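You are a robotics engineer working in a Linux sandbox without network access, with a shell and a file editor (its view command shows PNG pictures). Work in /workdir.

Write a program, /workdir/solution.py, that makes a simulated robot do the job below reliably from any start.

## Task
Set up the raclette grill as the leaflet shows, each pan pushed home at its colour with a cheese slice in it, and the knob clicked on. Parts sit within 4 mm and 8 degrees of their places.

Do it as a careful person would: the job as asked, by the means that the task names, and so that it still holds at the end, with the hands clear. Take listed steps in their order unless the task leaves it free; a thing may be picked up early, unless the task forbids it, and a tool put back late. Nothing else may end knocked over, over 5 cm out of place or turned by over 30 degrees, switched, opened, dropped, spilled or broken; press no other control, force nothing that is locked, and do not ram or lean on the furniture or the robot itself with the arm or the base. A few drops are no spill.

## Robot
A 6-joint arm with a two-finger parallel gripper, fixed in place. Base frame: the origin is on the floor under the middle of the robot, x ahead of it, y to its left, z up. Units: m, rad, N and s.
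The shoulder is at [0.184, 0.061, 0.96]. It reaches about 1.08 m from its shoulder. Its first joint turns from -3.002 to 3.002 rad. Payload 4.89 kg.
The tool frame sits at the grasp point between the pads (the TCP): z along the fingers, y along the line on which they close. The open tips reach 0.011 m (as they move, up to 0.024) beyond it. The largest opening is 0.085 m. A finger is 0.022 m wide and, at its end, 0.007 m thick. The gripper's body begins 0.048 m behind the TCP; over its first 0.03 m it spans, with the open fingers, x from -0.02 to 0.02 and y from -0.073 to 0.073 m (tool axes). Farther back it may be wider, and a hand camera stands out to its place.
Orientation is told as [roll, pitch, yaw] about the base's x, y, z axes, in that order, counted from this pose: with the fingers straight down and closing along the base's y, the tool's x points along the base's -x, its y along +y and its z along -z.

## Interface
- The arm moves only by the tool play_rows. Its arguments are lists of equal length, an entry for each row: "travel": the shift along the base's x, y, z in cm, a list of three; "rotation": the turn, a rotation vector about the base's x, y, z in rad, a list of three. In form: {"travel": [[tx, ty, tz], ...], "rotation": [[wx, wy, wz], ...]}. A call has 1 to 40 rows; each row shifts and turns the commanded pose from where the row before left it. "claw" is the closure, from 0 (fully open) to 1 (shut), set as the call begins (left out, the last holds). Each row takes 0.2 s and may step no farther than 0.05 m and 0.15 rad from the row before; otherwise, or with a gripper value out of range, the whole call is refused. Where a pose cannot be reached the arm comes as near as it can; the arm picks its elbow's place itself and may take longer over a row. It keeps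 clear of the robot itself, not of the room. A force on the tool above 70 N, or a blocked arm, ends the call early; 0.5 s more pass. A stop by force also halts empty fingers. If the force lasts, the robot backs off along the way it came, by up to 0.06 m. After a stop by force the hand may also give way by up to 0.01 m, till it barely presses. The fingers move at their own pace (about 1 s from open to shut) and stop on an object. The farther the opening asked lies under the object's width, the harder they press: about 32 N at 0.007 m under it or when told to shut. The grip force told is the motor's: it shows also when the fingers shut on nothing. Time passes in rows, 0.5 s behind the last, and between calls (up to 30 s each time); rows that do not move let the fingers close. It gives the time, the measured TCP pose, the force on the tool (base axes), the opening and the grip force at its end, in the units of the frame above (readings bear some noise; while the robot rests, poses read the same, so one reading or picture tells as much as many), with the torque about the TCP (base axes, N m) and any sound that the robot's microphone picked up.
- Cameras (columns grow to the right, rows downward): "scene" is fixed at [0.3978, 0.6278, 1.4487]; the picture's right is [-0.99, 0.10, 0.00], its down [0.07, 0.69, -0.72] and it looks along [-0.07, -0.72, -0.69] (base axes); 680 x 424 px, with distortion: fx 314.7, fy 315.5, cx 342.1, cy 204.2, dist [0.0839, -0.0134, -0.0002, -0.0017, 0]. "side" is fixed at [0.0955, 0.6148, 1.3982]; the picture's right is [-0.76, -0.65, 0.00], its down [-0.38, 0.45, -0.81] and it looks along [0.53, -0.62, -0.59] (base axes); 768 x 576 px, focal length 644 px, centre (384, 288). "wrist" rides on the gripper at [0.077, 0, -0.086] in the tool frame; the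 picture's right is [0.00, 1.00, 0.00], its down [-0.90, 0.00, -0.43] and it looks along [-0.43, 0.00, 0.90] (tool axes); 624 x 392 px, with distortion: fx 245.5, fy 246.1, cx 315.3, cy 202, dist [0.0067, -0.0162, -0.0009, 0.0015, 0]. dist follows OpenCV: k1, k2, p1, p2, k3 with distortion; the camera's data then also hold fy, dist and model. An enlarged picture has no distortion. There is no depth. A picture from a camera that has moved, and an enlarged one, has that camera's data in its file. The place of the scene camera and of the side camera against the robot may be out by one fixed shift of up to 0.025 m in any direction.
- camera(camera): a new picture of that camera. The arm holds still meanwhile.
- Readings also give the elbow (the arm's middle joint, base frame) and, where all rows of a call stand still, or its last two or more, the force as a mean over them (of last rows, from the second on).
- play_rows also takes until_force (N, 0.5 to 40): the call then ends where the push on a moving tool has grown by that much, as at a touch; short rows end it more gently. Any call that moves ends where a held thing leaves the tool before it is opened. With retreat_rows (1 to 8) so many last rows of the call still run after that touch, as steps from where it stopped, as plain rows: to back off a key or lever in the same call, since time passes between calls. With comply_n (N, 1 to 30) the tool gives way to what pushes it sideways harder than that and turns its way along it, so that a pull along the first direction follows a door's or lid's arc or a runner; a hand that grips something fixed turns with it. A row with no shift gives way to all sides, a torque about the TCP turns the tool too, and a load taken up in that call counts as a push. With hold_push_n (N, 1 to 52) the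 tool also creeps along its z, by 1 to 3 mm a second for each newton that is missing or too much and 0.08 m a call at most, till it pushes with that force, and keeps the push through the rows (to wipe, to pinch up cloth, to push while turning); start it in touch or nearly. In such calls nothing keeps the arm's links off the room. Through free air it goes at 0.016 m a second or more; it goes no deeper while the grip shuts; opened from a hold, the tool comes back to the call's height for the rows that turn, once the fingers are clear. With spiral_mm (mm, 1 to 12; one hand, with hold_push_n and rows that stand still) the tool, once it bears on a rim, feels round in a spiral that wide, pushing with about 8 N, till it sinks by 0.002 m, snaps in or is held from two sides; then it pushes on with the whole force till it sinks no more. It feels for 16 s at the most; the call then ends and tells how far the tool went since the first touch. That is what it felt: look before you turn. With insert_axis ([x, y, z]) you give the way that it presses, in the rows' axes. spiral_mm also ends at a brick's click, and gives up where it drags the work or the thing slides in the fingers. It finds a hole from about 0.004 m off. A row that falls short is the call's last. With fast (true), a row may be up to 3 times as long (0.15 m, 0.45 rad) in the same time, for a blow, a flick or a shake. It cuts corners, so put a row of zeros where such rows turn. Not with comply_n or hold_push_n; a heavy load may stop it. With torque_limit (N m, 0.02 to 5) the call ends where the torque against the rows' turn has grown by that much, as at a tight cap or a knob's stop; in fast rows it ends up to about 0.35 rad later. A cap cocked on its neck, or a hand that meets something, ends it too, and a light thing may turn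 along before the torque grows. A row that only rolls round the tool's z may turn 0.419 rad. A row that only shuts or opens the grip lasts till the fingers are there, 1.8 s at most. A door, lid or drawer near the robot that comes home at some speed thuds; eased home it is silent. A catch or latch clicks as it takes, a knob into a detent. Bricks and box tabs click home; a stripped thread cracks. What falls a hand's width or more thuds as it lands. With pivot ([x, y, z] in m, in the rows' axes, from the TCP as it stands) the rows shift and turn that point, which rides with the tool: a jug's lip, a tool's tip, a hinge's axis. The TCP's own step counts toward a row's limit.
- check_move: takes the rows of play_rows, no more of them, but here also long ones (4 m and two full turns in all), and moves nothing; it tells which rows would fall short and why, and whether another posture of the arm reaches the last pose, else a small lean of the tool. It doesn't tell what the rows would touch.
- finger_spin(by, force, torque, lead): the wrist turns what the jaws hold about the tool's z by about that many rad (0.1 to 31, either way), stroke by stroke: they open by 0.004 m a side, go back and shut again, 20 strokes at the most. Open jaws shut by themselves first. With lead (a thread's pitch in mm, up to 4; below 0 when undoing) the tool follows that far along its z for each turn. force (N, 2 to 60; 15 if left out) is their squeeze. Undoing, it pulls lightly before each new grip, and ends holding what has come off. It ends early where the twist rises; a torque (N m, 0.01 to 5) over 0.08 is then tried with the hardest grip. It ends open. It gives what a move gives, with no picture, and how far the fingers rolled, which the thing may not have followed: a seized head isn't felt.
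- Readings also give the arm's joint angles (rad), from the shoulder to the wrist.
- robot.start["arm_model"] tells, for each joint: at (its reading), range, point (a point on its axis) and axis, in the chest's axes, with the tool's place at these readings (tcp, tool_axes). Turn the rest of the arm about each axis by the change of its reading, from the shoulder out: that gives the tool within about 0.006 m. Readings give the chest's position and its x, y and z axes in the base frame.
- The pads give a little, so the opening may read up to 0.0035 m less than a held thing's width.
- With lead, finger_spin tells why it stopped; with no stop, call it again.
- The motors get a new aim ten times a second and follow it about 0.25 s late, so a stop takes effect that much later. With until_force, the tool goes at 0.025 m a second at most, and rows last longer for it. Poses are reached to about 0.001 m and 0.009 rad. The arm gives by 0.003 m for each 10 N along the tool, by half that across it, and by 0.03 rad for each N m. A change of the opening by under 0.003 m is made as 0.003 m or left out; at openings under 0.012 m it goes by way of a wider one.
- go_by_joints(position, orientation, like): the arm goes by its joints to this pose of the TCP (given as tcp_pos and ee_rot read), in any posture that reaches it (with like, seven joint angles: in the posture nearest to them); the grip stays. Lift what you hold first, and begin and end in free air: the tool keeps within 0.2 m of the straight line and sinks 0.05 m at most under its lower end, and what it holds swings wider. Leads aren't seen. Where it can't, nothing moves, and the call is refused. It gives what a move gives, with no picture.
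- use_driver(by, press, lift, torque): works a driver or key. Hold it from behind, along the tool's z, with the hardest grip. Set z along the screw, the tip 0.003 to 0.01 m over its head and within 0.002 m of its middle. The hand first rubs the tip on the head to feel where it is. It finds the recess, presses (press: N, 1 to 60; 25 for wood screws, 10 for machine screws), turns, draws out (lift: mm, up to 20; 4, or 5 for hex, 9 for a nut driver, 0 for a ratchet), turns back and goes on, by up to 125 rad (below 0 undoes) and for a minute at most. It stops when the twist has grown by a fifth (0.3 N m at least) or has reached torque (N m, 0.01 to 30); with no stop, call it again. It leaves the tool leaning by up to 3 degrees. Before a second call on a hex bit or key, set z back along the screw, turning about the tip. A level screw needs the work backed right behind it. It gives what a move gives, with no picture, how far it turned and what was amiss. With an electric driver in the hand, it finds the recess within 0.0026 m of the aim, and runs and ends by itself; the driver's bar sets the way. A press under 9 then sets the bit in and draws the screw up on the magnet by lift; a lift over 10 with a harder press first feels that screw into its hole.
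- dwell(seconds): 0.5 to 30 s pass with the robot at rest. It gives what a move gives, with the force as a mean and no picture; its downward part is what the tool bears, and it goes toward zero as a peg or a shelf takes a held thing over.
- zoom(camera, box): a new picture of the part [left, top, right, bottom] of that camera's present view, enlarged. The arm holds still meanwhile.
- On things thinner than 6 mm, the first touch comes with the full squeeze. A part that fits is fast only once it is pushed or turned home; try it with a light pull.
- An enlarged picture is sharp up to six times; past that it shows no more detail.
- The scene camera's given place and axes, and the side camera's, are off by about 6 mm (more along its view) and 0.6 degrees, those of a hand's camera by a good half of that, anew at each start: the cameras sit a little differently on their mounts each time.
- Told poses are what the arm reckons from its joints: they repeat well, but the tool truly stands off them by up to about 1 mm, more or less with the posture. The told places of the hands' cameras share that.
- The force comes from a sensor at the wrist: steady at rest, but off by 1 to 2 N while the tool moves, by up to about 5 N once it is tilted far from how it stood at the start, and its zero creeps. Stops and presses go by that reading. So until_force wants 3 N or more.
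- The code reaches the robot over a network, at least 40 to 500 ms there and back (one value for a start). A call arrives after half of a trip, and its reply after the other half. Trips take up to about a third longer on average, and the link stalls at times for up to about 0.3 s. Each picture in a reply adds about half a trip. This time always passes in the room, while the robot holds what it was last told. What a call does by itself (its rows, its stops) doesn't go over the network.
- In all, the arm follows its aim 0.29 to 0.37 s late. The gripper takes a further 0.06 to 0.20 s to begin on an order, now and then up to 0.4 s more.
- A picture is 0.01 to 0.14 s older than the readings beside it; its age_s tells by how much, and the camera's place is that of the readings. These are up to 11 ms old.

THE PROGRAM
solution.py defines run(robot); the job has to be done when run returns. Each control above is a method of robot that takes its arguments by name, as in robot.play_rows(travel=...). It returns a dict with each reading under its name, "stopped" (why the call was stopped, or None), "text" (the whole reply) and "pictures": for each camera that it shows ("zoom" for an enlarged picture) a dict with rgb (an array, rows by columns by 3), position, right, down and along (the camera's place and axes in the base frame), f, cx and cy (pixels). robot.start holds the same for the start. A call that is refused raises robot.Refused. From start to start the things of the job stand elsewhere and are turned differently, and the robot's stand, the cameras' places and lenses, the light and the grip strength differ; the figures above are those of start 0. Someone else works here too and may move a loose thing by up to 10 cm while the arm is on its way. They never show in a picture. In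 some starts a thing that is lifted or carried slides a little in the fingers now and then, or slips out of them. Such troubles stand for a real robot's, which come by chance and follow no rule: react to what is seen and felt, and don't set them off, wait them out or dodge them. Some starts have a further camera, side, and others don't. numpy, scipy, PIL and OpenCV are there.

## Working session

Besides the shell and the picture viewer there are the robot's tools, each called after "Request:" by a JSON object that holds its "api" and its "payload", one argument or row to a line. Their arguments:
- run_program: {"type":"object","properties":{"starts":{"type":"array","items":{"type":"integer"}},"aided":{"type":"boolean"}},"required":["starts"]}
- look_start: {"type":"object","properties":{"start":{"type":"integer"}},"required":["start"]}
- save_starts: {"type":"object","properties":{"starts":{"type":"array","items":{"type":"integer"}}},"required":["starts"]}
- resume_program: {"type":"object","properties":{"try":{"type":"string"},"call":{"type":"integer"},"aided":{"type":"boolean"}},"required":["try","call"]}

Start 0 reads:
time: 0.0
tcp_pos: [0.422, -0.4314, 1.0819]
ee_rot: [0.0, 0.0, 0.0]
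wrist_force: [0.0, 0.0, 0.0]
ft_torque: [0.0, 0.0, 0.0]
opening: 0.0853
gripper_force: 0.0
joint angles: [-1.112, 0.14, 0.0, 1.578, 1.717, 1.571, -1.114]
elbow: [0.0918, -0.0498, 1.3809]
chest position: [0.0001, -0.0001, 0.9601]
chest axes: [[1.0, 0.0, 0.0], [0.0, 1.0, 0.0], [0.0, 0.0, 1.0]]
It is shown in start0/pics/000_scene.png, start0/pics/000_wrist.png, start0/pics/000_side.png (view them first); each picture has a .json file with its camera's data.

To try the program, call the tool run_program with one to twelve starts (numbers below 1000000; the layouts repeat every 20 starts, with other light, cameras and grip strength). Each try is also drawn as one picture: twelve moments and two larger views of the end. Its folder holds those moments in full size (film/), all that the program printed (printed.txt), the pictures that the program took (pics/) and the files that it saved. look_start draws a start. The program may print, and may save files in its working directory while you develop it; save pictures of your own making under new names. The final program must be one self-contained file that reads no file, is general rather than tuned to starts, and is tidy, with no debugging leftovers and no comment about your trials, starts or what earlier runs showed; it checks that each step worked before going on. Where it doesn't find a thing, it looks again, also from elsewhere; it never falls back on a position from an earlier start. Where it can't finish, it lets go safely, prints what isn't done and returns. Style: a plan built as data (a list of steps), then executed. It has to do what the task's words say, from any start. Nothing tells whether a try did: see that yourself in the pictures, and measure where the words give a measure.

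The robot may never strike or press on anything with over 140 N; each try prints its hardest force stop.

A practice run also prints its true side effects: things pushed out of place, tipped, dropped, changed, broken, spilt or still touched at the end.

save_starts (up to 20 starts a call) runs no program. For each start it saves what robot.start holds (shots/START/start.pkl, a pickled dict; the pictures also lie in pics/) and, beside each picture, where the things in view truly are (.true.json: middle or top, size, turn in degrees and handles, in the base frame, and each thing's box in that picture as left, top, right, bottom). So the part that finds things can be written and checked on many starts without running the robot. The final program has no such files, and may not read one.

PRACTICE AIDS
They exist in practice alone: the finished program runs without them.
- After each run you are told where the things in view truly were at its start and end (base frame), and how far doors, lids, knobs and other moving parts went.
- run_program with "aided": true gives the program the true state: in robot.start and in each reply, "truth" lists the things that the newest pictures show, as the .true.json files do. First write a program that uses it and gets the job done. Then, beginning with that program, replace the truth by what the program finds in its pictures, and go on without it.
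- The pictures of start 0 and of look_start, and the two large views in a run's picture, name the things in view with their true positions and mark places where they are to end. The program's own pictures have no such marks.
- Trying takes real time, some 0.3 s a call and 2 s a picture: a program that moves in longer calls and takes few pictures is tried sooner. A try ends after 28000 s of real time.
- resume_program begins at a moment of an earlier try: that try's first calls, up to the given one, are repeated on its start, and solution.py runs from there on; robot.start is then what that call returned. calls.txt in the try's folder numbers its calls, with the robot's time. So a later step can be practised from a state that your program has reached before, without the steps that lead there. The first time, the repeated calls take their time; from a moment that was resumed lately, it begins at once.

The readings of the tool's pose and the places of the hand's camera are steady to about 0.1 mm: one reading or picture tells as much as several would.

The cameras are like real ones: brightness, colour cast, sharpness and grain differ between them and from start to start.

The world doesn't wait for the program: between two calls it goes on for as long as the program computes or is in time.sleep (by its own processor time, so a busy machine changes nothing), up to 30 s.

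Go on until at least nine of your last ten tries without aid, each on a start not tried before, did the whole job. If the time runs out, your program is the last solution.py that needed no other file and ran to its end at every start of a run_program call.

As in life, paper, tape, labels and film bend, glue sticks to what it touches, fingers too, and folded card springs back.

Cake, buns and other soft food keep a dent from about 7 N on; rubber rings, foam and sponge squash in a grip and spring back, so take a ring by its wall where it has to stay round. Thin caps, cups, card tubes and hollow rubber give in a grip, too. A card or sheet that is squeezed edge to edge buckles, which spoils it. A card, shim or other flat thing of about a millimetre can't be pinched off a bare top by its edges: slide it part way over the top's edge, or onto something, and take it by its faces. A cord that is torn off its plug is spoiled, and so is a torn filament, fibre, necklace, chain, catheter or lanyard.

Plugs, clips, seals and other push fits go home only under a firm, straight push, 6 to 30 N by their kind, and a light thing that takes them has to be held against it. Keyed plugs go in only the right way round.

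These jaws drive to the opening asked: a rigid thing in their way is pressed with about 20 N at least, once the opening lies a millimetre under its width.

```bash
cd /workdir; ls -laR . | head -50; cat start0/pics/*.json; nproc; free -g; python3 -c "import cv2, scipy, numpy, sys; print(cv2.__version__, scipy.__version__, numpy.__version__, sys.version)"
```

```text
.:
total 16
drwxr-xr-x  4 agent agent 4096 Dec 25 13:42 .
drwxr-xr-x 22 root  root  4096 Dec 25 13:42 ..
drwxr-xr-x  2 agent agent 4096 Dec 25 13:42 pics
drwxr-xr-x  3 agent agent 4096 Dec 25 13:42 start0

./pics:
total 8
drwxr-xr-x 2 agent agent 4096 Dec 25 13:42 .
drwxr-xr-x 4 agent agent 4096 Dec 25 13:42 ..

./start0:
total 12
drwxr-xr-x 3 agent agent 4096 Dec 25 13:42 .
drwxr-xr-x 4 agent agent 4096 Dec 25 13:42 ..
drwxr-xr-x 2 agent agent 4096 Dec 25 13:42 pics

./start0/pics:
total 1588
drwxr-xr-x 2 agent agent   4096 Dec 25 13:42 .
drwxr-xr-x 3 agent agent   4096 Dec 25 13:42 ..
-rw-r--r-- 1 agent agent    276 Jan  1  1970 000_scene.json
-rw-r--r-- 1 agent agent 437070 Jan  1  1970 000_scene.png
-rw-r--r-- 1 agent agent    198 Jan  1  1970 000_side.json
-rw-r--r-- 1 agent agent 860089 Jan  1  1970 000_side.png
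-rw-r--r-- 1 agent agent    277 Jan  1  1970 000_wrist.json
-rw-r--r-- 1 agent agent 306021 Jan  1  1970 000_wrist.png
{"position": [0.3978, 0.6278, 1.4487], "right": [-0.995, 0.1002, 0.0], "down": [0.0691, 0.6857, -0.7246], "along": [-0.0726, -0.721, -0.6891], "f": 314.7, "cx": 342.1, "cy": 204.2, "fy": 315.5, "dist": [0.0839, -0.0134, -0.0002, -0.0017, 0], "model": "radial", "age_s": 0.102}{"position": [0.0955, 0.6148, 1.3982], "right": [-0.7609, -0.6488, 0.0], "down": [-0.381, 0.4468, -0.8094], "along": [0.5252, -0.6159, -0.5872], "f": 643.9, "cx": 384.0, "cy": 288.0, "age_s": 0.106}{"position": [0.3452, -0.4318, 1.1681], "right": [-0.0018, 1.0, -0.0015], "down": [0.9027, 0.0024, 0.4301], "along": [0.4301, -0.0005, -0.9027], "f": 245.5, "cx": 315.3, "cy": 202.0, "fy": 246.1, "dist": [0.0067, -0.0162, -0.0009, 0.0015, 0], "model": "radial", "age_s": 0.136}2
               total        used        free      shared  buff/cache   available
Mem:               3           0           3           0           0           3
Swap:              0           0           0
4.12.0 1.16.1 2.3.5 3.13.15 (main, Aug  5 2026, 12:25:43) [GCC 15.3.0]
```

View /workdir/start0/pics/000_scene.png

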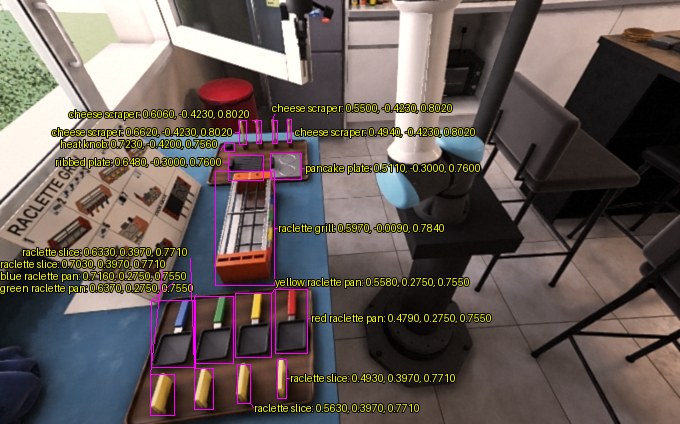

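View /workdir/start0/pics/000_wrist.png

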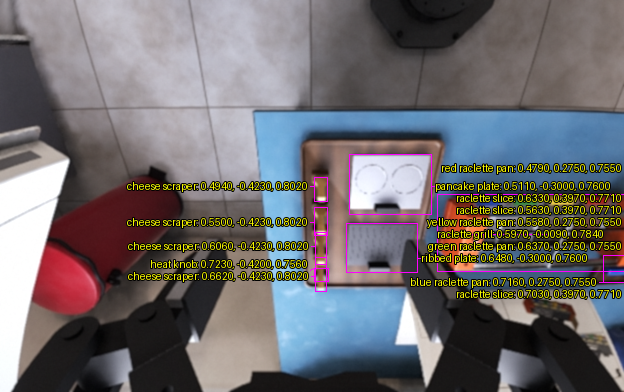

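View /workdir/start0/pics/000_side.png

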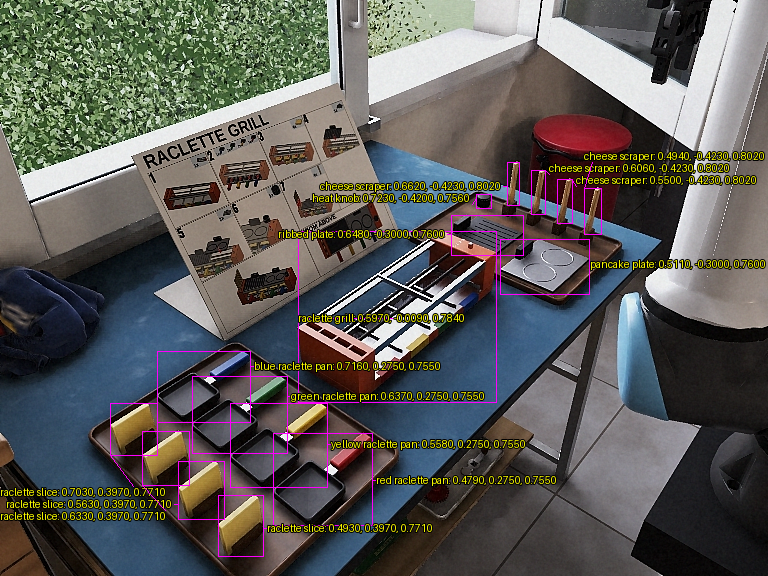

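Request:
{"api": "save_starts", "payload": {
  "starts": [0,1,2,3,4,5,6,7,8,9,10,11,12,13,14,15,16,17,18,19]
}}

```text
shots/0: start.pkl, pics/000_scene.true.json, pics/000_wrist.true.json, pics/000_side.true.json
shots/1: start.pkl, pics/000_scene.true.json, pics/000_wrist.true.json, pics/000_side.true.json
shots/2: start.pkl, pics/000_scene.true.json, pics/000_wrist.true.json, pics/000_side.true.json
shots/3: start.pkl, pics/000_scene.true.json, pics/000_wrist.true.json, pics/000_side.true.json
shots/4: start.pkl, pics/000_scene.true.json, pics/000_wrist.true.json, pics/000_side.true.json
shots/5: start.pkl, pics/000_scene.true.json, pics/000_wrist.true.json, pics/000_side.true.json
shots/6: start.pkl, pics/000_scene.true.json, pics/000_wrist.true.json, pics/000_side.true.json
shots/7: start.pkl, pics/000_scene.true.json, pics/000_wrist.true.json, pics/000_side.true.json
shots/8: start.pkl, pics/000_scene.true.json, pics/000_wrist.true.json, pics/000_side.true.json
shots/9: start.pkl, pics/000_scene.true.json, pics/000_wrist.true.json, pics/000_side.true.json
shots/10: start.pkl, pics/000_scene.true.json, pics/000_wrist.true.json, pics/000_side.true.json
shots/11: start.pkl, pics/000_scene.true.json, pics/000_wrist.true.json, pics/000_side.true.json
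shots/12: start.pkl, pics/000_scene.true.json, pics/000_wrist.true.json, pics/000_side.true.json
shots/13: start.pkl, pics/000_scene.true.json, pics/000_wrist.true.json, pics/000_side.true.json
shots/14: start.pkl, pics/000_scene.true.json, pics/000_wrist.true.json, pics/000_side.true.json
shots/15: start.pkl, pics/000_scene.true.json, pics/000_wrist.true.json, pics/000_side.true.json
shots/16: start.pkl, pics/000_scene.true.json, pics/000_wrist.true.json, pics/000_side.true.json
shots/17: start.pkl, pics/000_scene.true.json, pics/000_wrist.true.json, pics/000_side.true.json
shots/18: start.pkl, pics/000_scene.true.json, pics/000_wrist.true.json, pics/000_side.true.json
shots/19: start.pkl, pics/000_scene.true.json, pics/000_wrist.true.json, pics/000_side.true.json
```

```bash
cd /workdir; ls -R shots | head -40; cat shots/0/pics/*side*.true.json
```

```text
shots:
0
1
10
11
12
13
14
15
16
17
18
19
2
3
4
5
6
7
8
9

shots/0:
pics
start.pkl

shots/0/pics:
000_scene.json
000_scene.png
000_scene.true.json
000_side.json
000_side.png
000_side.true.json
000_wrist.json
000_wrist.png
000_wrist.true.json

shots/1:
pics
start.pkl
{"time_s": 0.0, "things": [{"name": "raclette grill", "centre": [0.597, -0.009, 0.784], "size": [0.344, 0.112, 0.088], "yaw": -89.0, "tilt": 0, "foot_top_z": [0.74, 0.828], "box": [298, 231, 496, 402]}, {"name": "red raclette pan", "centre": [0.479, 0.275, 0.755], "size": [0.063, 0.134, 0.018], "yaw": 0.0, "tilt": 0, "foot_top_z": [0.746, 0.764], "box": [273, 433, 372, 525]}, {"name": "yellow raclette pan", "centre": [0.558, 0.275, 0.755], "size": [0.063, 0.134, 0.018], "yaw": 0.0, "tilt": 0, "foot_top_z": [0.746, 0.764], "box": [230, 403, 327, 487]}, {"name": "green raclette pan", "centre": [0.637, 0.275, 0.755], "size": [0.063, 0.134, 0.018], "yaw": 0.0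, "tilt": 0, "foot_top_z": [0.746, 0.764], "box": [192, 376, 287, 453]}, {"name": "blue raclette pan", "centre": [0.716, 0.275, 0.755], "size": [0.063, 0.134, 0.018], "yaw": 0.0, "tilt": 0, "foot_top_z": [0.746, 0.764], "box": [157, 351, 250, 422]}, {"name": "raclette slice", "centre": [0.493, 0.397, 0.771], "size": [0.05, 0.05, 0.008], "yaw": -90.0, "tilt": 90, "foot_top_z": [0.746, 0.796], "box": [218, 495, 263, 556]}, {"name": "raclette slice", "centre": [0.703, 0.397, 0.771], "size": [0.05, 0.05, 0.008], "yaw": -90.0, "tilt": 90, "foot_top_z": [0.746, 0.796], "box": [110, 403, 157, 455]}, {"name": "raclette slice", "centre": [0.563, 0.397, 0.771], "size": [0.05, 0.05, 0.008], "yaw": -90.0, "tilt": 90, "foot_top_z": [0.746, 0.796], "box": [178, 461, 224, 519]}, {"name": "raclette slice", "centre": [0.633, 0.397, 0.771], "size": [0.05, 0.05, 0.008], "yaw": -90.0, "tilt": 90, "foot_top_z": [0.746, 0.796], "box": [142, 431, 189, 485]}, {"name": "ribbed plate", "centre": [0.648, -0.3, 0.76], "size": [0.134, 0.104, 0.028], "yaw": -90.0, "tilt": 0, "foot_top_z": [0.746, 0.774], "box": [451, 215, 523, 255]}, {"name": "pancake plate", "centre": [0.511, -0.3, 0.76], "size": [0.134, 0.104, 0.028], "yaw": -90.0, "tilt": 0, "foot_top_z": [0.746, 0.774], "box": [500, 239, 589, 294]}, {"name": "cheese scraper", "centre": [0.662, -0.423, 0.802], "size": [0.02, 0.007, 0.112], "yaw": -90.0, "tilt": 1, "foot_top_z": [0.746, 0.858], "box": [507, 162, 519, 205]}, {"name": "cheese scraper", "centre": [0.606, -0.423, 0.802], "size": [0.02, 0.007, 0.112], "yaw": -90.0, "tilt": 1, "foot_top_z": [0.746, 0.858], "box": [531, 170, 545, 214]}, {"name": "cheese scraper", "centre": [0.55, -0.423, 0.802], "size": [0.02, 0.007, 0.112], "yaw": -90.0, "tilt": 1, "foot_top_z": [0.746, 0.858], "box": [557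, 179, 572, 223]}, {"name": "cheese scraper", "centre": [0.494, -0.423, 0.802], "size": [0.02, 0.007, 0.112], "yaw": -90.0, "tilt": 1, "foot_top_z": [0.746, 0.858], "box": [584, 188, 601, 234]}, {"name": "heat knob", "centre": [0.723, -0.42, 0.756], "size": [0.028, 0.028, 0.02], "yaw": -90.0, "tilt": 0, "foot_top_z": [0.746, 0.766], "box": [476, 194, 491, 208]}]}
```

```bash
cd /workdir; cat > tools_view.py <<'EOF'
import pickle, json, numpy as np, cv2
ims=[]
for s in range(20):
    d=pickle.load(open(f'shots/{s}/start.pkl','rb'))
    if s==0:
        for k,v in d.items():
            if k!='pictures': print(k, v)
    print(s, d['tcp_pos'], d['ee_rot'], {k:(v['rgb'].shape, np.round(v['position'],3).tolist(), round(v['f'])) for k,v in d['pictures'].items()})
    t={}
    for c in d['pictures']:
        for th in json.load(open(f'shots/{s}/pics/000_{c}.true.json'))['things']:
            t[(th['name'],tuple(th['centre']))]=th
    for k in sorted(t):
        th=t[k]
        print('    ',th['name'],th['centre'],th['size'],th['yaw'],th['tilt'],th['foot_top_z'])
EOF
python3 tools_view.py | head -150
```

```text
stopped None
text time: 0.0
tcp_pos: [0.422, -0.4314, 1.0819]
ee_rot: [0.0, 0.0, 0.0]
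wrist_force: [0.0, 0.0, 0.0]
ft_torque: [0.0, 0.0, 0.0]
opening: 0.0853
gripper_force: 0.0
joint angles: [-1.112, 0.14, 0.0, 1.578, 1.717, 1.571, -1.114]
elbow: [0.0918, -0.0498, 1.3809]
chest position: [0.0001, -0.0001, 0.9601]
chest axes: [[1.0, 0.0, 0.0], [0.0, 1.0, 0.0], [0.0, 0.0, 1.0]]
time 0.0
tcp_pos [0.422, -0.4314, 1.0819]
ee_rot [0.0, 0.0, 0.0]
wrist_force [0.0, 0.0, 0.0]
ft_torque [0.0, 0.0, 0.0]
opening 0.0853
gripper_force 0.0
joint angles [-1.112, 0.14, 0.0, 1.578, 1.717, 1.571, -1.114]
elbow [0.0918, -0.0498, 1.3809]
chest position [0.0001, -0.0001, 0.9601]
chest axes [[1.0, 0.0, 0.0], [0.0, 1.0, 0.0], [0.0, 0.0, 1.0]]
arm_model {'at': [-1.11265, 0.1398, 0.0, 1.5769, 1.71653, 1.5708, -1.11282], 'range': [[-2.96706, 2.96706], [-1.65806, 1.95477], [0.0, 0.0], [0.03491, 2.86234], [-1.15192, 4.76475], [-2.96706, 2.96706], [-3.05433, 3.05433]], 'point': [[0.06, 0.0, 0.0], [0.1838, 0.061, 0.0], [0.1838, 0.061, 0.0], [0.0925, -0.05, 0.4209], [0.264, -0.3978, 0.3639], [0.3779, -0.3417, 0.3639], [0.4221, -0.4313, 0.2639]], 'axis': [[0.0, 0.0, 1.0], [0.8969, 0.4423, 0.0], [0.0, 0.0, 0.0], [0.8969, 0.4423, 0.0], [-0.8969, -0.4423, 0.0], [-0.4423, 0.8969, 0.0001], [-0.0001, 0.0001, -1.0]], 'slides': [False, False, False, False, False, False, False], 'tcp': [0.4221, -0.4313, 0.1218], 'tool_axes': [[-1.0, -0.0002, 0.0001], [-0.0002, 1.0, 0.0001], [-0.0001, 0.0001, -1.0]]}
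0 [0.422, -0.4314, 1.0819] [0.0, 0.0, 0.0] {'scene': ((424, 680, 3), [0.398, 0.628, 1.449], 315), 'wrist': ((392, 624, 3), [0.345, -0.432, 1.168], 246), 'side': ((576, 768, 3), [0.096, 0.615, 1.398], 644)}
     blue raclette pan [0.716, 0.275, 0.755] [0.063, 0.134, 0.018] 0.0 0 [0.746, 0.764]
     cheese scraper [0.494, -0.423, 0.802] [0.02, 0.007, 0.112] -90.0 1 [0.746, 0.858]
     cheese scraper [0.55, -0.423, 0.802] [0.02, 0.007, 0.112] -90.0 1 [0.746, 0.858]
     cheese scraper [0.606, -0.423, 0.802] [0.02, 0.007, 0.112] -90.0 1 [0.746, 0.858]
     cheese scraper [0.662, -0.423, 0.802] [0.02, 0.007, 0.112] -90.0 1 [0.746, 0.858]
     green raclette pan [0.637, 0.275, 0.755] [0.063, 0.134, 0.018] 0.0 0 [0.746, 0.764]
     heat knob [0.723, -0.42, 0.756] [0.028, 0.028, 0.02] -90.0 0 [0.746, 0.766]
     pancake plate [0.511, -0.3, 0.76] [0.134, 0.104, 0.028] -90.0 0 [0.746, 0.774]
     raclette grill [0.597, -0.009, 0.784] [0.344, 0.112, 0.088] -89.0 0 [0.74, 0.828]
     raclette slice [0.493, 0.397, 0.771] [0.05, 0.05, 0.008] -90.0 90 [0.746, 0.796]
     raclette slice [0.563, 0.397, 0.771] [0.05, 0.05, 0.008] -90.0 90 [0.746, 0.796]
     raclette slice [0.633, 0.397, 0.771] [0.05, 0.05, 0.008] -90.0 90 [0.746, 0.796]
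     raclette slice [0.703, 0.397, 0.771] [0.05, 0.05, 0.008] -90.0 90 [0.746, 0.796]
     red raclette pan [0.479, 0.275, 0.755] [0.063, 0.134, 0.018] 0.0 0 [0.746, 0.764]
     ribbed plate [0.648, -0.3, 0.76] [0.134, 0.104, 0.028] -90.0 0 [0.746, 0.774]
     yellow raclette pan [0.558, 0.275, 0.755] [0.063, 0.134, 0.018] 0.0 0 [0.746, 0.764]
1 [0.4622, -0.4261, 1.066] [0.0, 0.0, 0.0] {'scene': ((424, 680, 3), [0.415, 0.631, 1.29], 261), 'wrist': ((392, 624, 3), [0.386, -0.426, 1.152], 246), 'side': ((576, 768, 3), [0.223, 0.747, 1.452], 564)}
     blue raclette pan [0.616, 0.325, 0.755] [0.063, 0.134, 0.018] 0.0 0 [0.746, 0.764]
     cheese scraper [0.394, -0.373, 0.802] [0.02, 0.007, 0.112] -90.0 1 [0.746, 0.858]
     cheese scraper [0.45, -0.373, 0.802] [0.02, 0.007, 0.112] -90.0 1 [0.746, 0.858]
     cheese scraper [0.506, -0.373, 0.802] [0.02, 0.007, 0.112] -90.0 1 [0.746, 0.858]
     cheese scraper [0.562, -0.373, 0.802] [0.02, 0.007, 0.112] -90.0 1 [0.746, 0.858]
     green raclette pan [0.537, 0.325, 0.755] [0.063, 0.134, 0.018] 0.0 0 [0.746, 0.764]
     heat knob [0.623, -0.37, 0.756] [0.028, 0.028, 0.02] -90.0 0 [0.746, 0.766]
     pancake plate [0.411, -0.25, 0.76] [0.134, 0.104, 0.028] -90.0 0 [0.746, 0.774]
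     raclette grill [0.468, 0.044, 0.784] [0.344, 0.112, 0.088] -88.0 0 [0.74, 0.828]
     raclette slice [0.393, 0.447, 0.771] [0.05, 0.05, 0.008] -90.0 90 [0.746, 0.796]
     raclette slice [0.463, 0.447, 0.771] [0.05, 0.05, 0.008] -90.0 90 [0.746, 0.796]
     raclette slice [0.533, 0.447, 0.771] [0.05, 0.05, 0.008] -90.0 90 [0.746, 0.796]
     raclette slice [0.603, 0.447, 0.771] [0.05, 0.05, 0.008] -90.0 90 [0.746, 0.796]
     red raclette pan [0.379, 0.325, 0.755] [0.063, 0.134, 0.018] 0.0 0 [0.746, 0.764]
     ribbed plate [0.548, -0.25, 0.76] [0.134, 0.104, 0.028] -90.0 0 [0.746, 0.774]
     yellow raclette pan [0.458, 0.325, 0.755] [0.063, 0.134, 0.018] 0.0 0 [0.746, 0.764]
2 [0.4017, 0.2375, 1.0541] [0.0, 0.0, 0.0] {'scene': ((424, 680, 3), [0.068, 0.489, 1.287], 277), 'wrist': ((392, 624, 3), [0.325, 0.237, 1.14], 246), 'side': ((576, 768, 3), [0.13, -0.51, 1.474], 694)}
     blue raclette pan [0.616, 0.425, 0.755] [0.063, 0.134, 0.018] 0.0 0 [0.746, 0.764]
     cheese scraper [0.394, -0.273, 0.802] [0.02, 0.007, 0.112] -90.0 1 [0.746, 0.858]
     cheese scraper [0.45, -0.273, 0.802] [0.02, 0.007, 0.112] -90.0 1 [0.746, 0.858]
     cheese scraper [0.506, -0.273, 0.802] [0.02, 0.007, 0.112] -90.0 1 [0.746, 0.858]
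     cheese scraper [0.562, -0.273, 0.802] [0.02, 0.007, 0.112] -90.0 1 [0.746, 0.858]
     green raclette pan [0.537, 0.425, 0.755] [0.063, 0.134, 0.018] 0.0 0 [0.746, 0.764]
     heat knob [0.623, -0.27, 0.756] [0.028, 0.028, 0.02] -90.0 0 [0.746, 0.766]
     pancake plate [0.411, -0.15, 0.76] [0.134, 0.104, 0.028] -90.0 0 [0.746, 0.774]
     raclette grill [0.481, 0.147, 0.784] [0.344, 0.112, 0.088] -89.0 0 [0.74, 0.828]
     raclette slice [0.393, 0.547, 0.771] [0.05, 0.05, 0.008] -90.0 90 [0.746, 0.796]
     raclette slice [0.463, 0.547, 0.771] [0.05, 0.05, 0.008] -90.0 90 [0.746, 0.796]
     raclette slice [0.533, 0.547, 0.771] [0.05, 0.05, 0.008] -90.0 90 [0.746, 0.796]
     raclette slice [0.603, 0.547, 0.771] [0.05, 0.05, 0.008] -90.0 90 [0.746, 0.796]
     red raclette pan [0.379, 0.425, 0.755] [0.063, 0.134, 0.018] 0.0 0 [0.746, 0.764]
     ribbed plate [0.548, -0.15, 0.76] [0.134, 0.104, 0.028] -90.0 0 [0.746, 0.774]
     yellow raclette pan [0.458, 0.425, 0.755] [0.063, 0.134, 0.018] 0.0 0 [0.746, 0.764]
3 [0.378, 0.3147, 1.0254] [0.0, 0.0, -0.002] {'scene': ((424, 680, 3), [0.411, -0.481, 1.288], 279), 'wrist': ((392, 624, 3), [0.301, 0.314, 1.112], 246), 'side': ((576, 768, 3), [0.076, -0.489, 1.553], 632)}
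     blue raclette pan [0.617, 0.324, 0.755] [0.063, 0.134, 0.018] 0.0 0 [0.746, 0.764]
     cheese scraper [0.393, -0.373, 0.802] [0.02, 0.007, 0.112] -90.0 1 [0.746, 0.858]
     cheese scraper [0.45, -0.373, 0.802] [0.02, 0.007, 0.112] -90.0 1 [0.746, 0.858]
     cheese scraper [0.506, -0.373, 0.802] [0.02, 0.007, 0.112] -90.0 1 [0.746, 0.858]
     cheese scraper [0.562, -0.373, 0.802] [0.02, 0.007, 0.112] -90.0 1 [0.746, 0.858]
     green raclette pan [0.538, 0.325, 0.755] [0.063, 0.134, 0.018] 0.0 0 [0.746, 0.764]
     heat knob [0.623, -0.37, 0.756] [0.028, 0.028, 0.02] -90.0 0 [0.746, 0.766]
     pancake plate [0.409, -0.234, 0.76] [0.134, 0.104, 0.028] -176.0 0 [0.746, 0.774]
     raclette grill [0.503, 0.04, 0.784] [0.344, 0.112, 0.088] -90.0 0 [0.74, 0.828]
     raclette slice [0.393, 0.447, 0.771] [0.05, 0.05, 0.008] -90.0 90 [0.746, 0.796]
     raclette slice [0.463, 0.447, 0.771] [0.05, 0.05, 0.008] -90.0 90 [0.746, 0.796]
     raclette slice [0.533, 0.447, 0.771] [0.05, 0.05, 0.008] -90.0 90 [0.746, 0.796]
     raclette slice [0.603, 0.447, 0.771] [0.05, 0.05, 0.008] -90.0 90 [0.746, 0.796]
     red raclette pan [0.38, 0.325, 0.755] [0.063, 0.134, 0.018] 0.0 0 [0.746, 0.764]
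     ribbed plate [0.548, -0.25, 0.76] [0.134, 0.104, 0.028] -90.0 0 [0.746, 0.774]
     yellow raclette pan [0.459, 0.325, 0.755] [0.063, 0.134, 0.018] 0.0 0 [0.746, 0.764]
4 [0.4771, -0.1815, 1.0238] [0.0, 0.0, 0.0] {'scene': ((424, 680, 3), [0.241, 0.488, 1.282], 336), 'wrist': ((392, 624, 3), [0.4, -0.181, 1.11], 246), 'side': ((576, 768, 3), [0.103, 0.796, 1.812], 788)}
     blue raclette pan [0.766, 0.325, 0.755] [0.063, 0.134, 0.018] 0.0 0 [0.746, 0.764]
     cheese scraper [0.544, -0.384, 0.802] [0.02, 0.007, 0.112] -89.0 1 [0.746, 0.858]
     cheese scraper [0.6, -0.383, 0.802] [0.02, 0.007, 0.112] -89.0 1 [0.746, 0.858]
     cheese scraper [0.656, -0.381, 0.802] [0.02, 0.007, 0.112] -89.0 1 [0.746, 0.858]
     cheese scraper [0.712, -0.38, 0.802] [0.02, 0.007, 0.112] -89.0 1 [0.746, 0.858]
     green raclette pan [0.687, 0.325, 0.755] [0.063, 0.134, 0.018] 0.0 0 [0.746, 0.764]
     heat knob [0.773, -0.375, 0.756] [0.028, 0.028, 0.02] -89.0 0 [0.746, 0.766]
     pancake plate [0.558, -0.261, 0.76] [0.134, 0.104, 0.028] -89.0 0 [0.746, 0.774]
     raclette grill [0.617, 0.047, 0.784] [0.344, 0.112, 0.088] -85.0 0 [0.74, 0.828]
     raclette slice [0.543, 0.447, 0.771] [0.05, 0.05, 0.008] -90.0 90 [0.746, 0.796]
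     raclette slice [0.613, 0.447, 0.771] [0.05, 0.05, 0.008] -90.0 90 [0.746, 0.796]
     raclette slice [0.683, 0.447, 0.771] [0.05, 0.05, 0.008] -90.0 90 [0.746, 0.796]
     raclette slice [0.753, 0.447, 0.771] [0.05, 0.05, 0.008] -90.0 90 [0.746, 0.796]
     red raclette pan [0.529, 0.325, 0.755] [0.063, 0.134, 0.018] 0.0 0 [0.746, 0.764]
     ribbed plate [0.716, -0.288, 0.76] [0.134, 0.104, 0.028] 11.0 0 [0.746, 0.774]
     yellow raclette pan [0.608, 0.325, 0.755] [0.063, 0.134, 0.018] 0.0 0 [0.746, 0.764]
5 [0.602, -0.1884, 1.0649] [0.0, 0.0, 0.0] {'scene': ((424, 680, 3), [0.411, 0.633, 1.447], 356), 'wrist': ((392, 624, 3), [0.526, -0.188, 1.151], 246), 'side': ((576, 768, 3), [0.238, 0.907, 1.813], 791)}
     blue raclette pan [0.766, 0.375, 0.755] [0.063, 0.134, 0.018] 0.0 0 [0.746, 0.764]
     cheese scraper [0.544, -0.325, 0.802] [0.02, 0.007, 0.112] -89.0 1 [0.746, 0.858]
     cheese scraper [0.6, -0.324, 0.802] [0.02, 0.007, 0.112] -89.0 1 [0.746, 0.858]
     cheese scraper [0.656, -0.324, 0.802] [0.02, 0.007, 0.112] -89.0 1 [0.746, 0.858]
     cheese scraper [0.712, -0.323, 0.802] [0.02, 0.007, 0.112] -89.0 1 [0.746, 0.858]
     green raclette pan [0.687, 0.375, 0.755] [0.063, 0.134, 0.018] 0.0 0 [0.746, 0.764]
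     heat knob [0.773, -0.32, 0.756] [0.028, 0.028, 0.02] -89.0 0 [0.746, 0.766]
     pancake plate [0.56, -0.202, 0.76] [0.134, 0.104, 0.028] -89.0 0 [0.746, 0.774]
     raclette grill [0.647, 0.099, 0.784] [0.344, 0.112, 0.088] -90.0 0 [0.74, 0.828]
     raclette slice [0.543, 0.497, 0.771] [0.05, 0.05, 0.008] -90.0 90 [0.746, 0.796]
     raclette slice [0.613, 0.497, 0.771] [0.05, 0.05, 0.008] -90.0 90 [0.746, 0.796]
     raclette slice [0.683, 0.497, 0.771] [0.05, 0.05, 0.008] -90.0 90 [0.746, 0.796]
     raclette slice [0.753, 0.497, 0.771] [0.05, 0.05, 0.008] -90.0 90 [0.746, 0.796]
     red raclette pan [0.529, 0.375, 0.755] [0.063, 0.134, 0.018] 0.0 0 [0.746, 0.764]
     ribbed plate [0.697, -0.2, 0.76] [0.134, 0.104, 0.028] -89.0 0 [0.746, 0.774]
     yellow raclette pan [0.608, 0.375, 0.755] [0.063, 0.134, 0.018] 0.0 0 [0.746, 0.764]
6 [0.6121, 0.1073, 1.0599] [0.0, 0.0, -0.002] {'scene': ((424, 680, 3), [0.069, 0.487, 1.449], 254), 'wrist': ((392, 624, 3), [0.536, 0.107, 1.146], 246), 'side': ((576, 768, 3), [0.147, -0.554, 1.395], 733)}
     blue raclette pan [0.817, 0.324, 0.755] [0.063, 0.134, 0.018] 0.0 0 [0.746, 0.764]
     cheese scraper [0.594, -0.373, 0.802] [0.02, 0.007, 0.112] -90.0 1 [0.746, 0.858]
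     cheese scraper [0.65, -0.373, 0.802] [0.02, 0.007, 0.112] -90.0 1 [0.746, 0.858]
     cheese scraper [0.706, -0.373, 0.802] [0.02, 0.007, 0.112] -90.0 1 [0.746, 0.858]
     cheese scraper [0.762, -0.373, 0.802] [0.02, 0.007, 0.112] -90.0 1 [0.746, 0.858]
     green raclette pan [0.738, 0.324, 0.755] [0.063, 0.134, 0.018] 0.0 0 [0.746, 0.764]
     heat knob [0.823, -0.37, 0.756] [0.028, 0.028, 0.02] -90.0 0 [0.746, 0.766]
     pancake plate [0.611, -0.25, 0.76] [0.134, 0.104, 0.028] -90.0 0 [0.746, 0.774]
     raclette grill [0.676, 0.043, 0.784] [0.344, 0.112, 0.088] -89.0 0 [0.74, 0.828]
     raclette slice [0.593, 0.447, 0.771] [0.05, 0.05, 0.008] -90.0 90 [0.746, 0.796]
     raclette slice [0.663, 0.447, 0.771] [0.05, 0.05, 0.008] -90.0 90 [0.746, 0.796]
     raclette slice [0.733, 0.447, 0.771] [0.05, 0.05, 0.008] -90.0 90 [0.746, 0.796]
     raclette slice [0.803, 0.447, 0.771] [0.05, 0.05, 0.008] -90.0 90 [0.746, 0.796]
     red raclette pan [0.58, 0.325, 0.755] [0.063, 0.134, 0.018] 0.0 0 [0.746, 0.764]
     ribbed plate [0.748, -0.25, 0.76] [0.134, 0.104, 0.028] -90.0 0 [0.746, 0.774]
     yellow raclette pan [0.659, 0.324, 0.755] [0.063, 0.134, 0.018] 0.0 0 [0.746, 0.764]
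7 [0.4099, 0.2275, 1.0381] [0.0, 0.0, 0.0] {'scene': ((424, 680, 3), [0.071, 0.636, 1.293], 254), 'wrist': ((392, 624, 3), [0.333, 0.227, 1.124], 246), 'side': ((576, 768, 3), [0.226, -0.441, 1.537], 601)}
     blue raclette pan [0.665, 0.462, 0.755] [0.063, 0.134, 0.018] 0.0 0 [0.746, 0.764]
     cheese scraper [0.444, -0.241, 0.802] [0.02, 0.007, 0.112] -88.0 1 [0.746, 0.858]
     cheese scraper [0.5, -0.239, 0.802] [0.02, 0.007, 0.112] -88.0 1 [0.746, 0.858]
     cheese scraper [0.556, -0.236, 0.802] [0.02, 0.007, 0.112] -88.0 1 [0.746, 0.858]
     cheese scraper [0.612, -0.234, 0.802] [0.02, 0.007, 0.112] -88.0 1 [0.746, 0.858]
     green raclette pan [0.586, 0.462, 0.755] [0.063, 0.134, 0.018] 0.0 0 [0.746, 0.764]Traceback (most recent call last):
  File "/workdir/tools_view.py", line 15, in <module>
    print('    ',th['name'],th['centre'],th['size'],th['yaw'],th['tilt'],th['foot_top_z'])
    ~~~~~^^^^^^^^^^^^^^^^^^^^^^^^^^^^^^^^^^^^^^^^^^^^^^^^^^^^^^^^^^^^^^^^^^^^^^^^^^^^^^^^^
BrokenPipeError: [Errno 32] Broken pipe
```

```bash
cd /workdir; mkdir -p v; python3 -c "
import cv2, numpy as np
for c,(w,h) in dict(scene=(510,318),side=(480,360),wrist=(468,294)).items():
    ims=[cv2.resize(cv2.imread(f'shots/{s}/pics/000_{c}.png'),(w,h),interpolation=cv2.INTER_AREA) for s in range(20)]
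    for s,i in enumerate(ims): cv2.putText(i,str(s),(5,25),0,1,(0,255,255),2)
    cv2.imwrite(f'v/{c}_all.png',np.vstack([np.hstack(ims[i:i+4]) for i in range(0,20,4)]))
"
```

```text
(no output)
```

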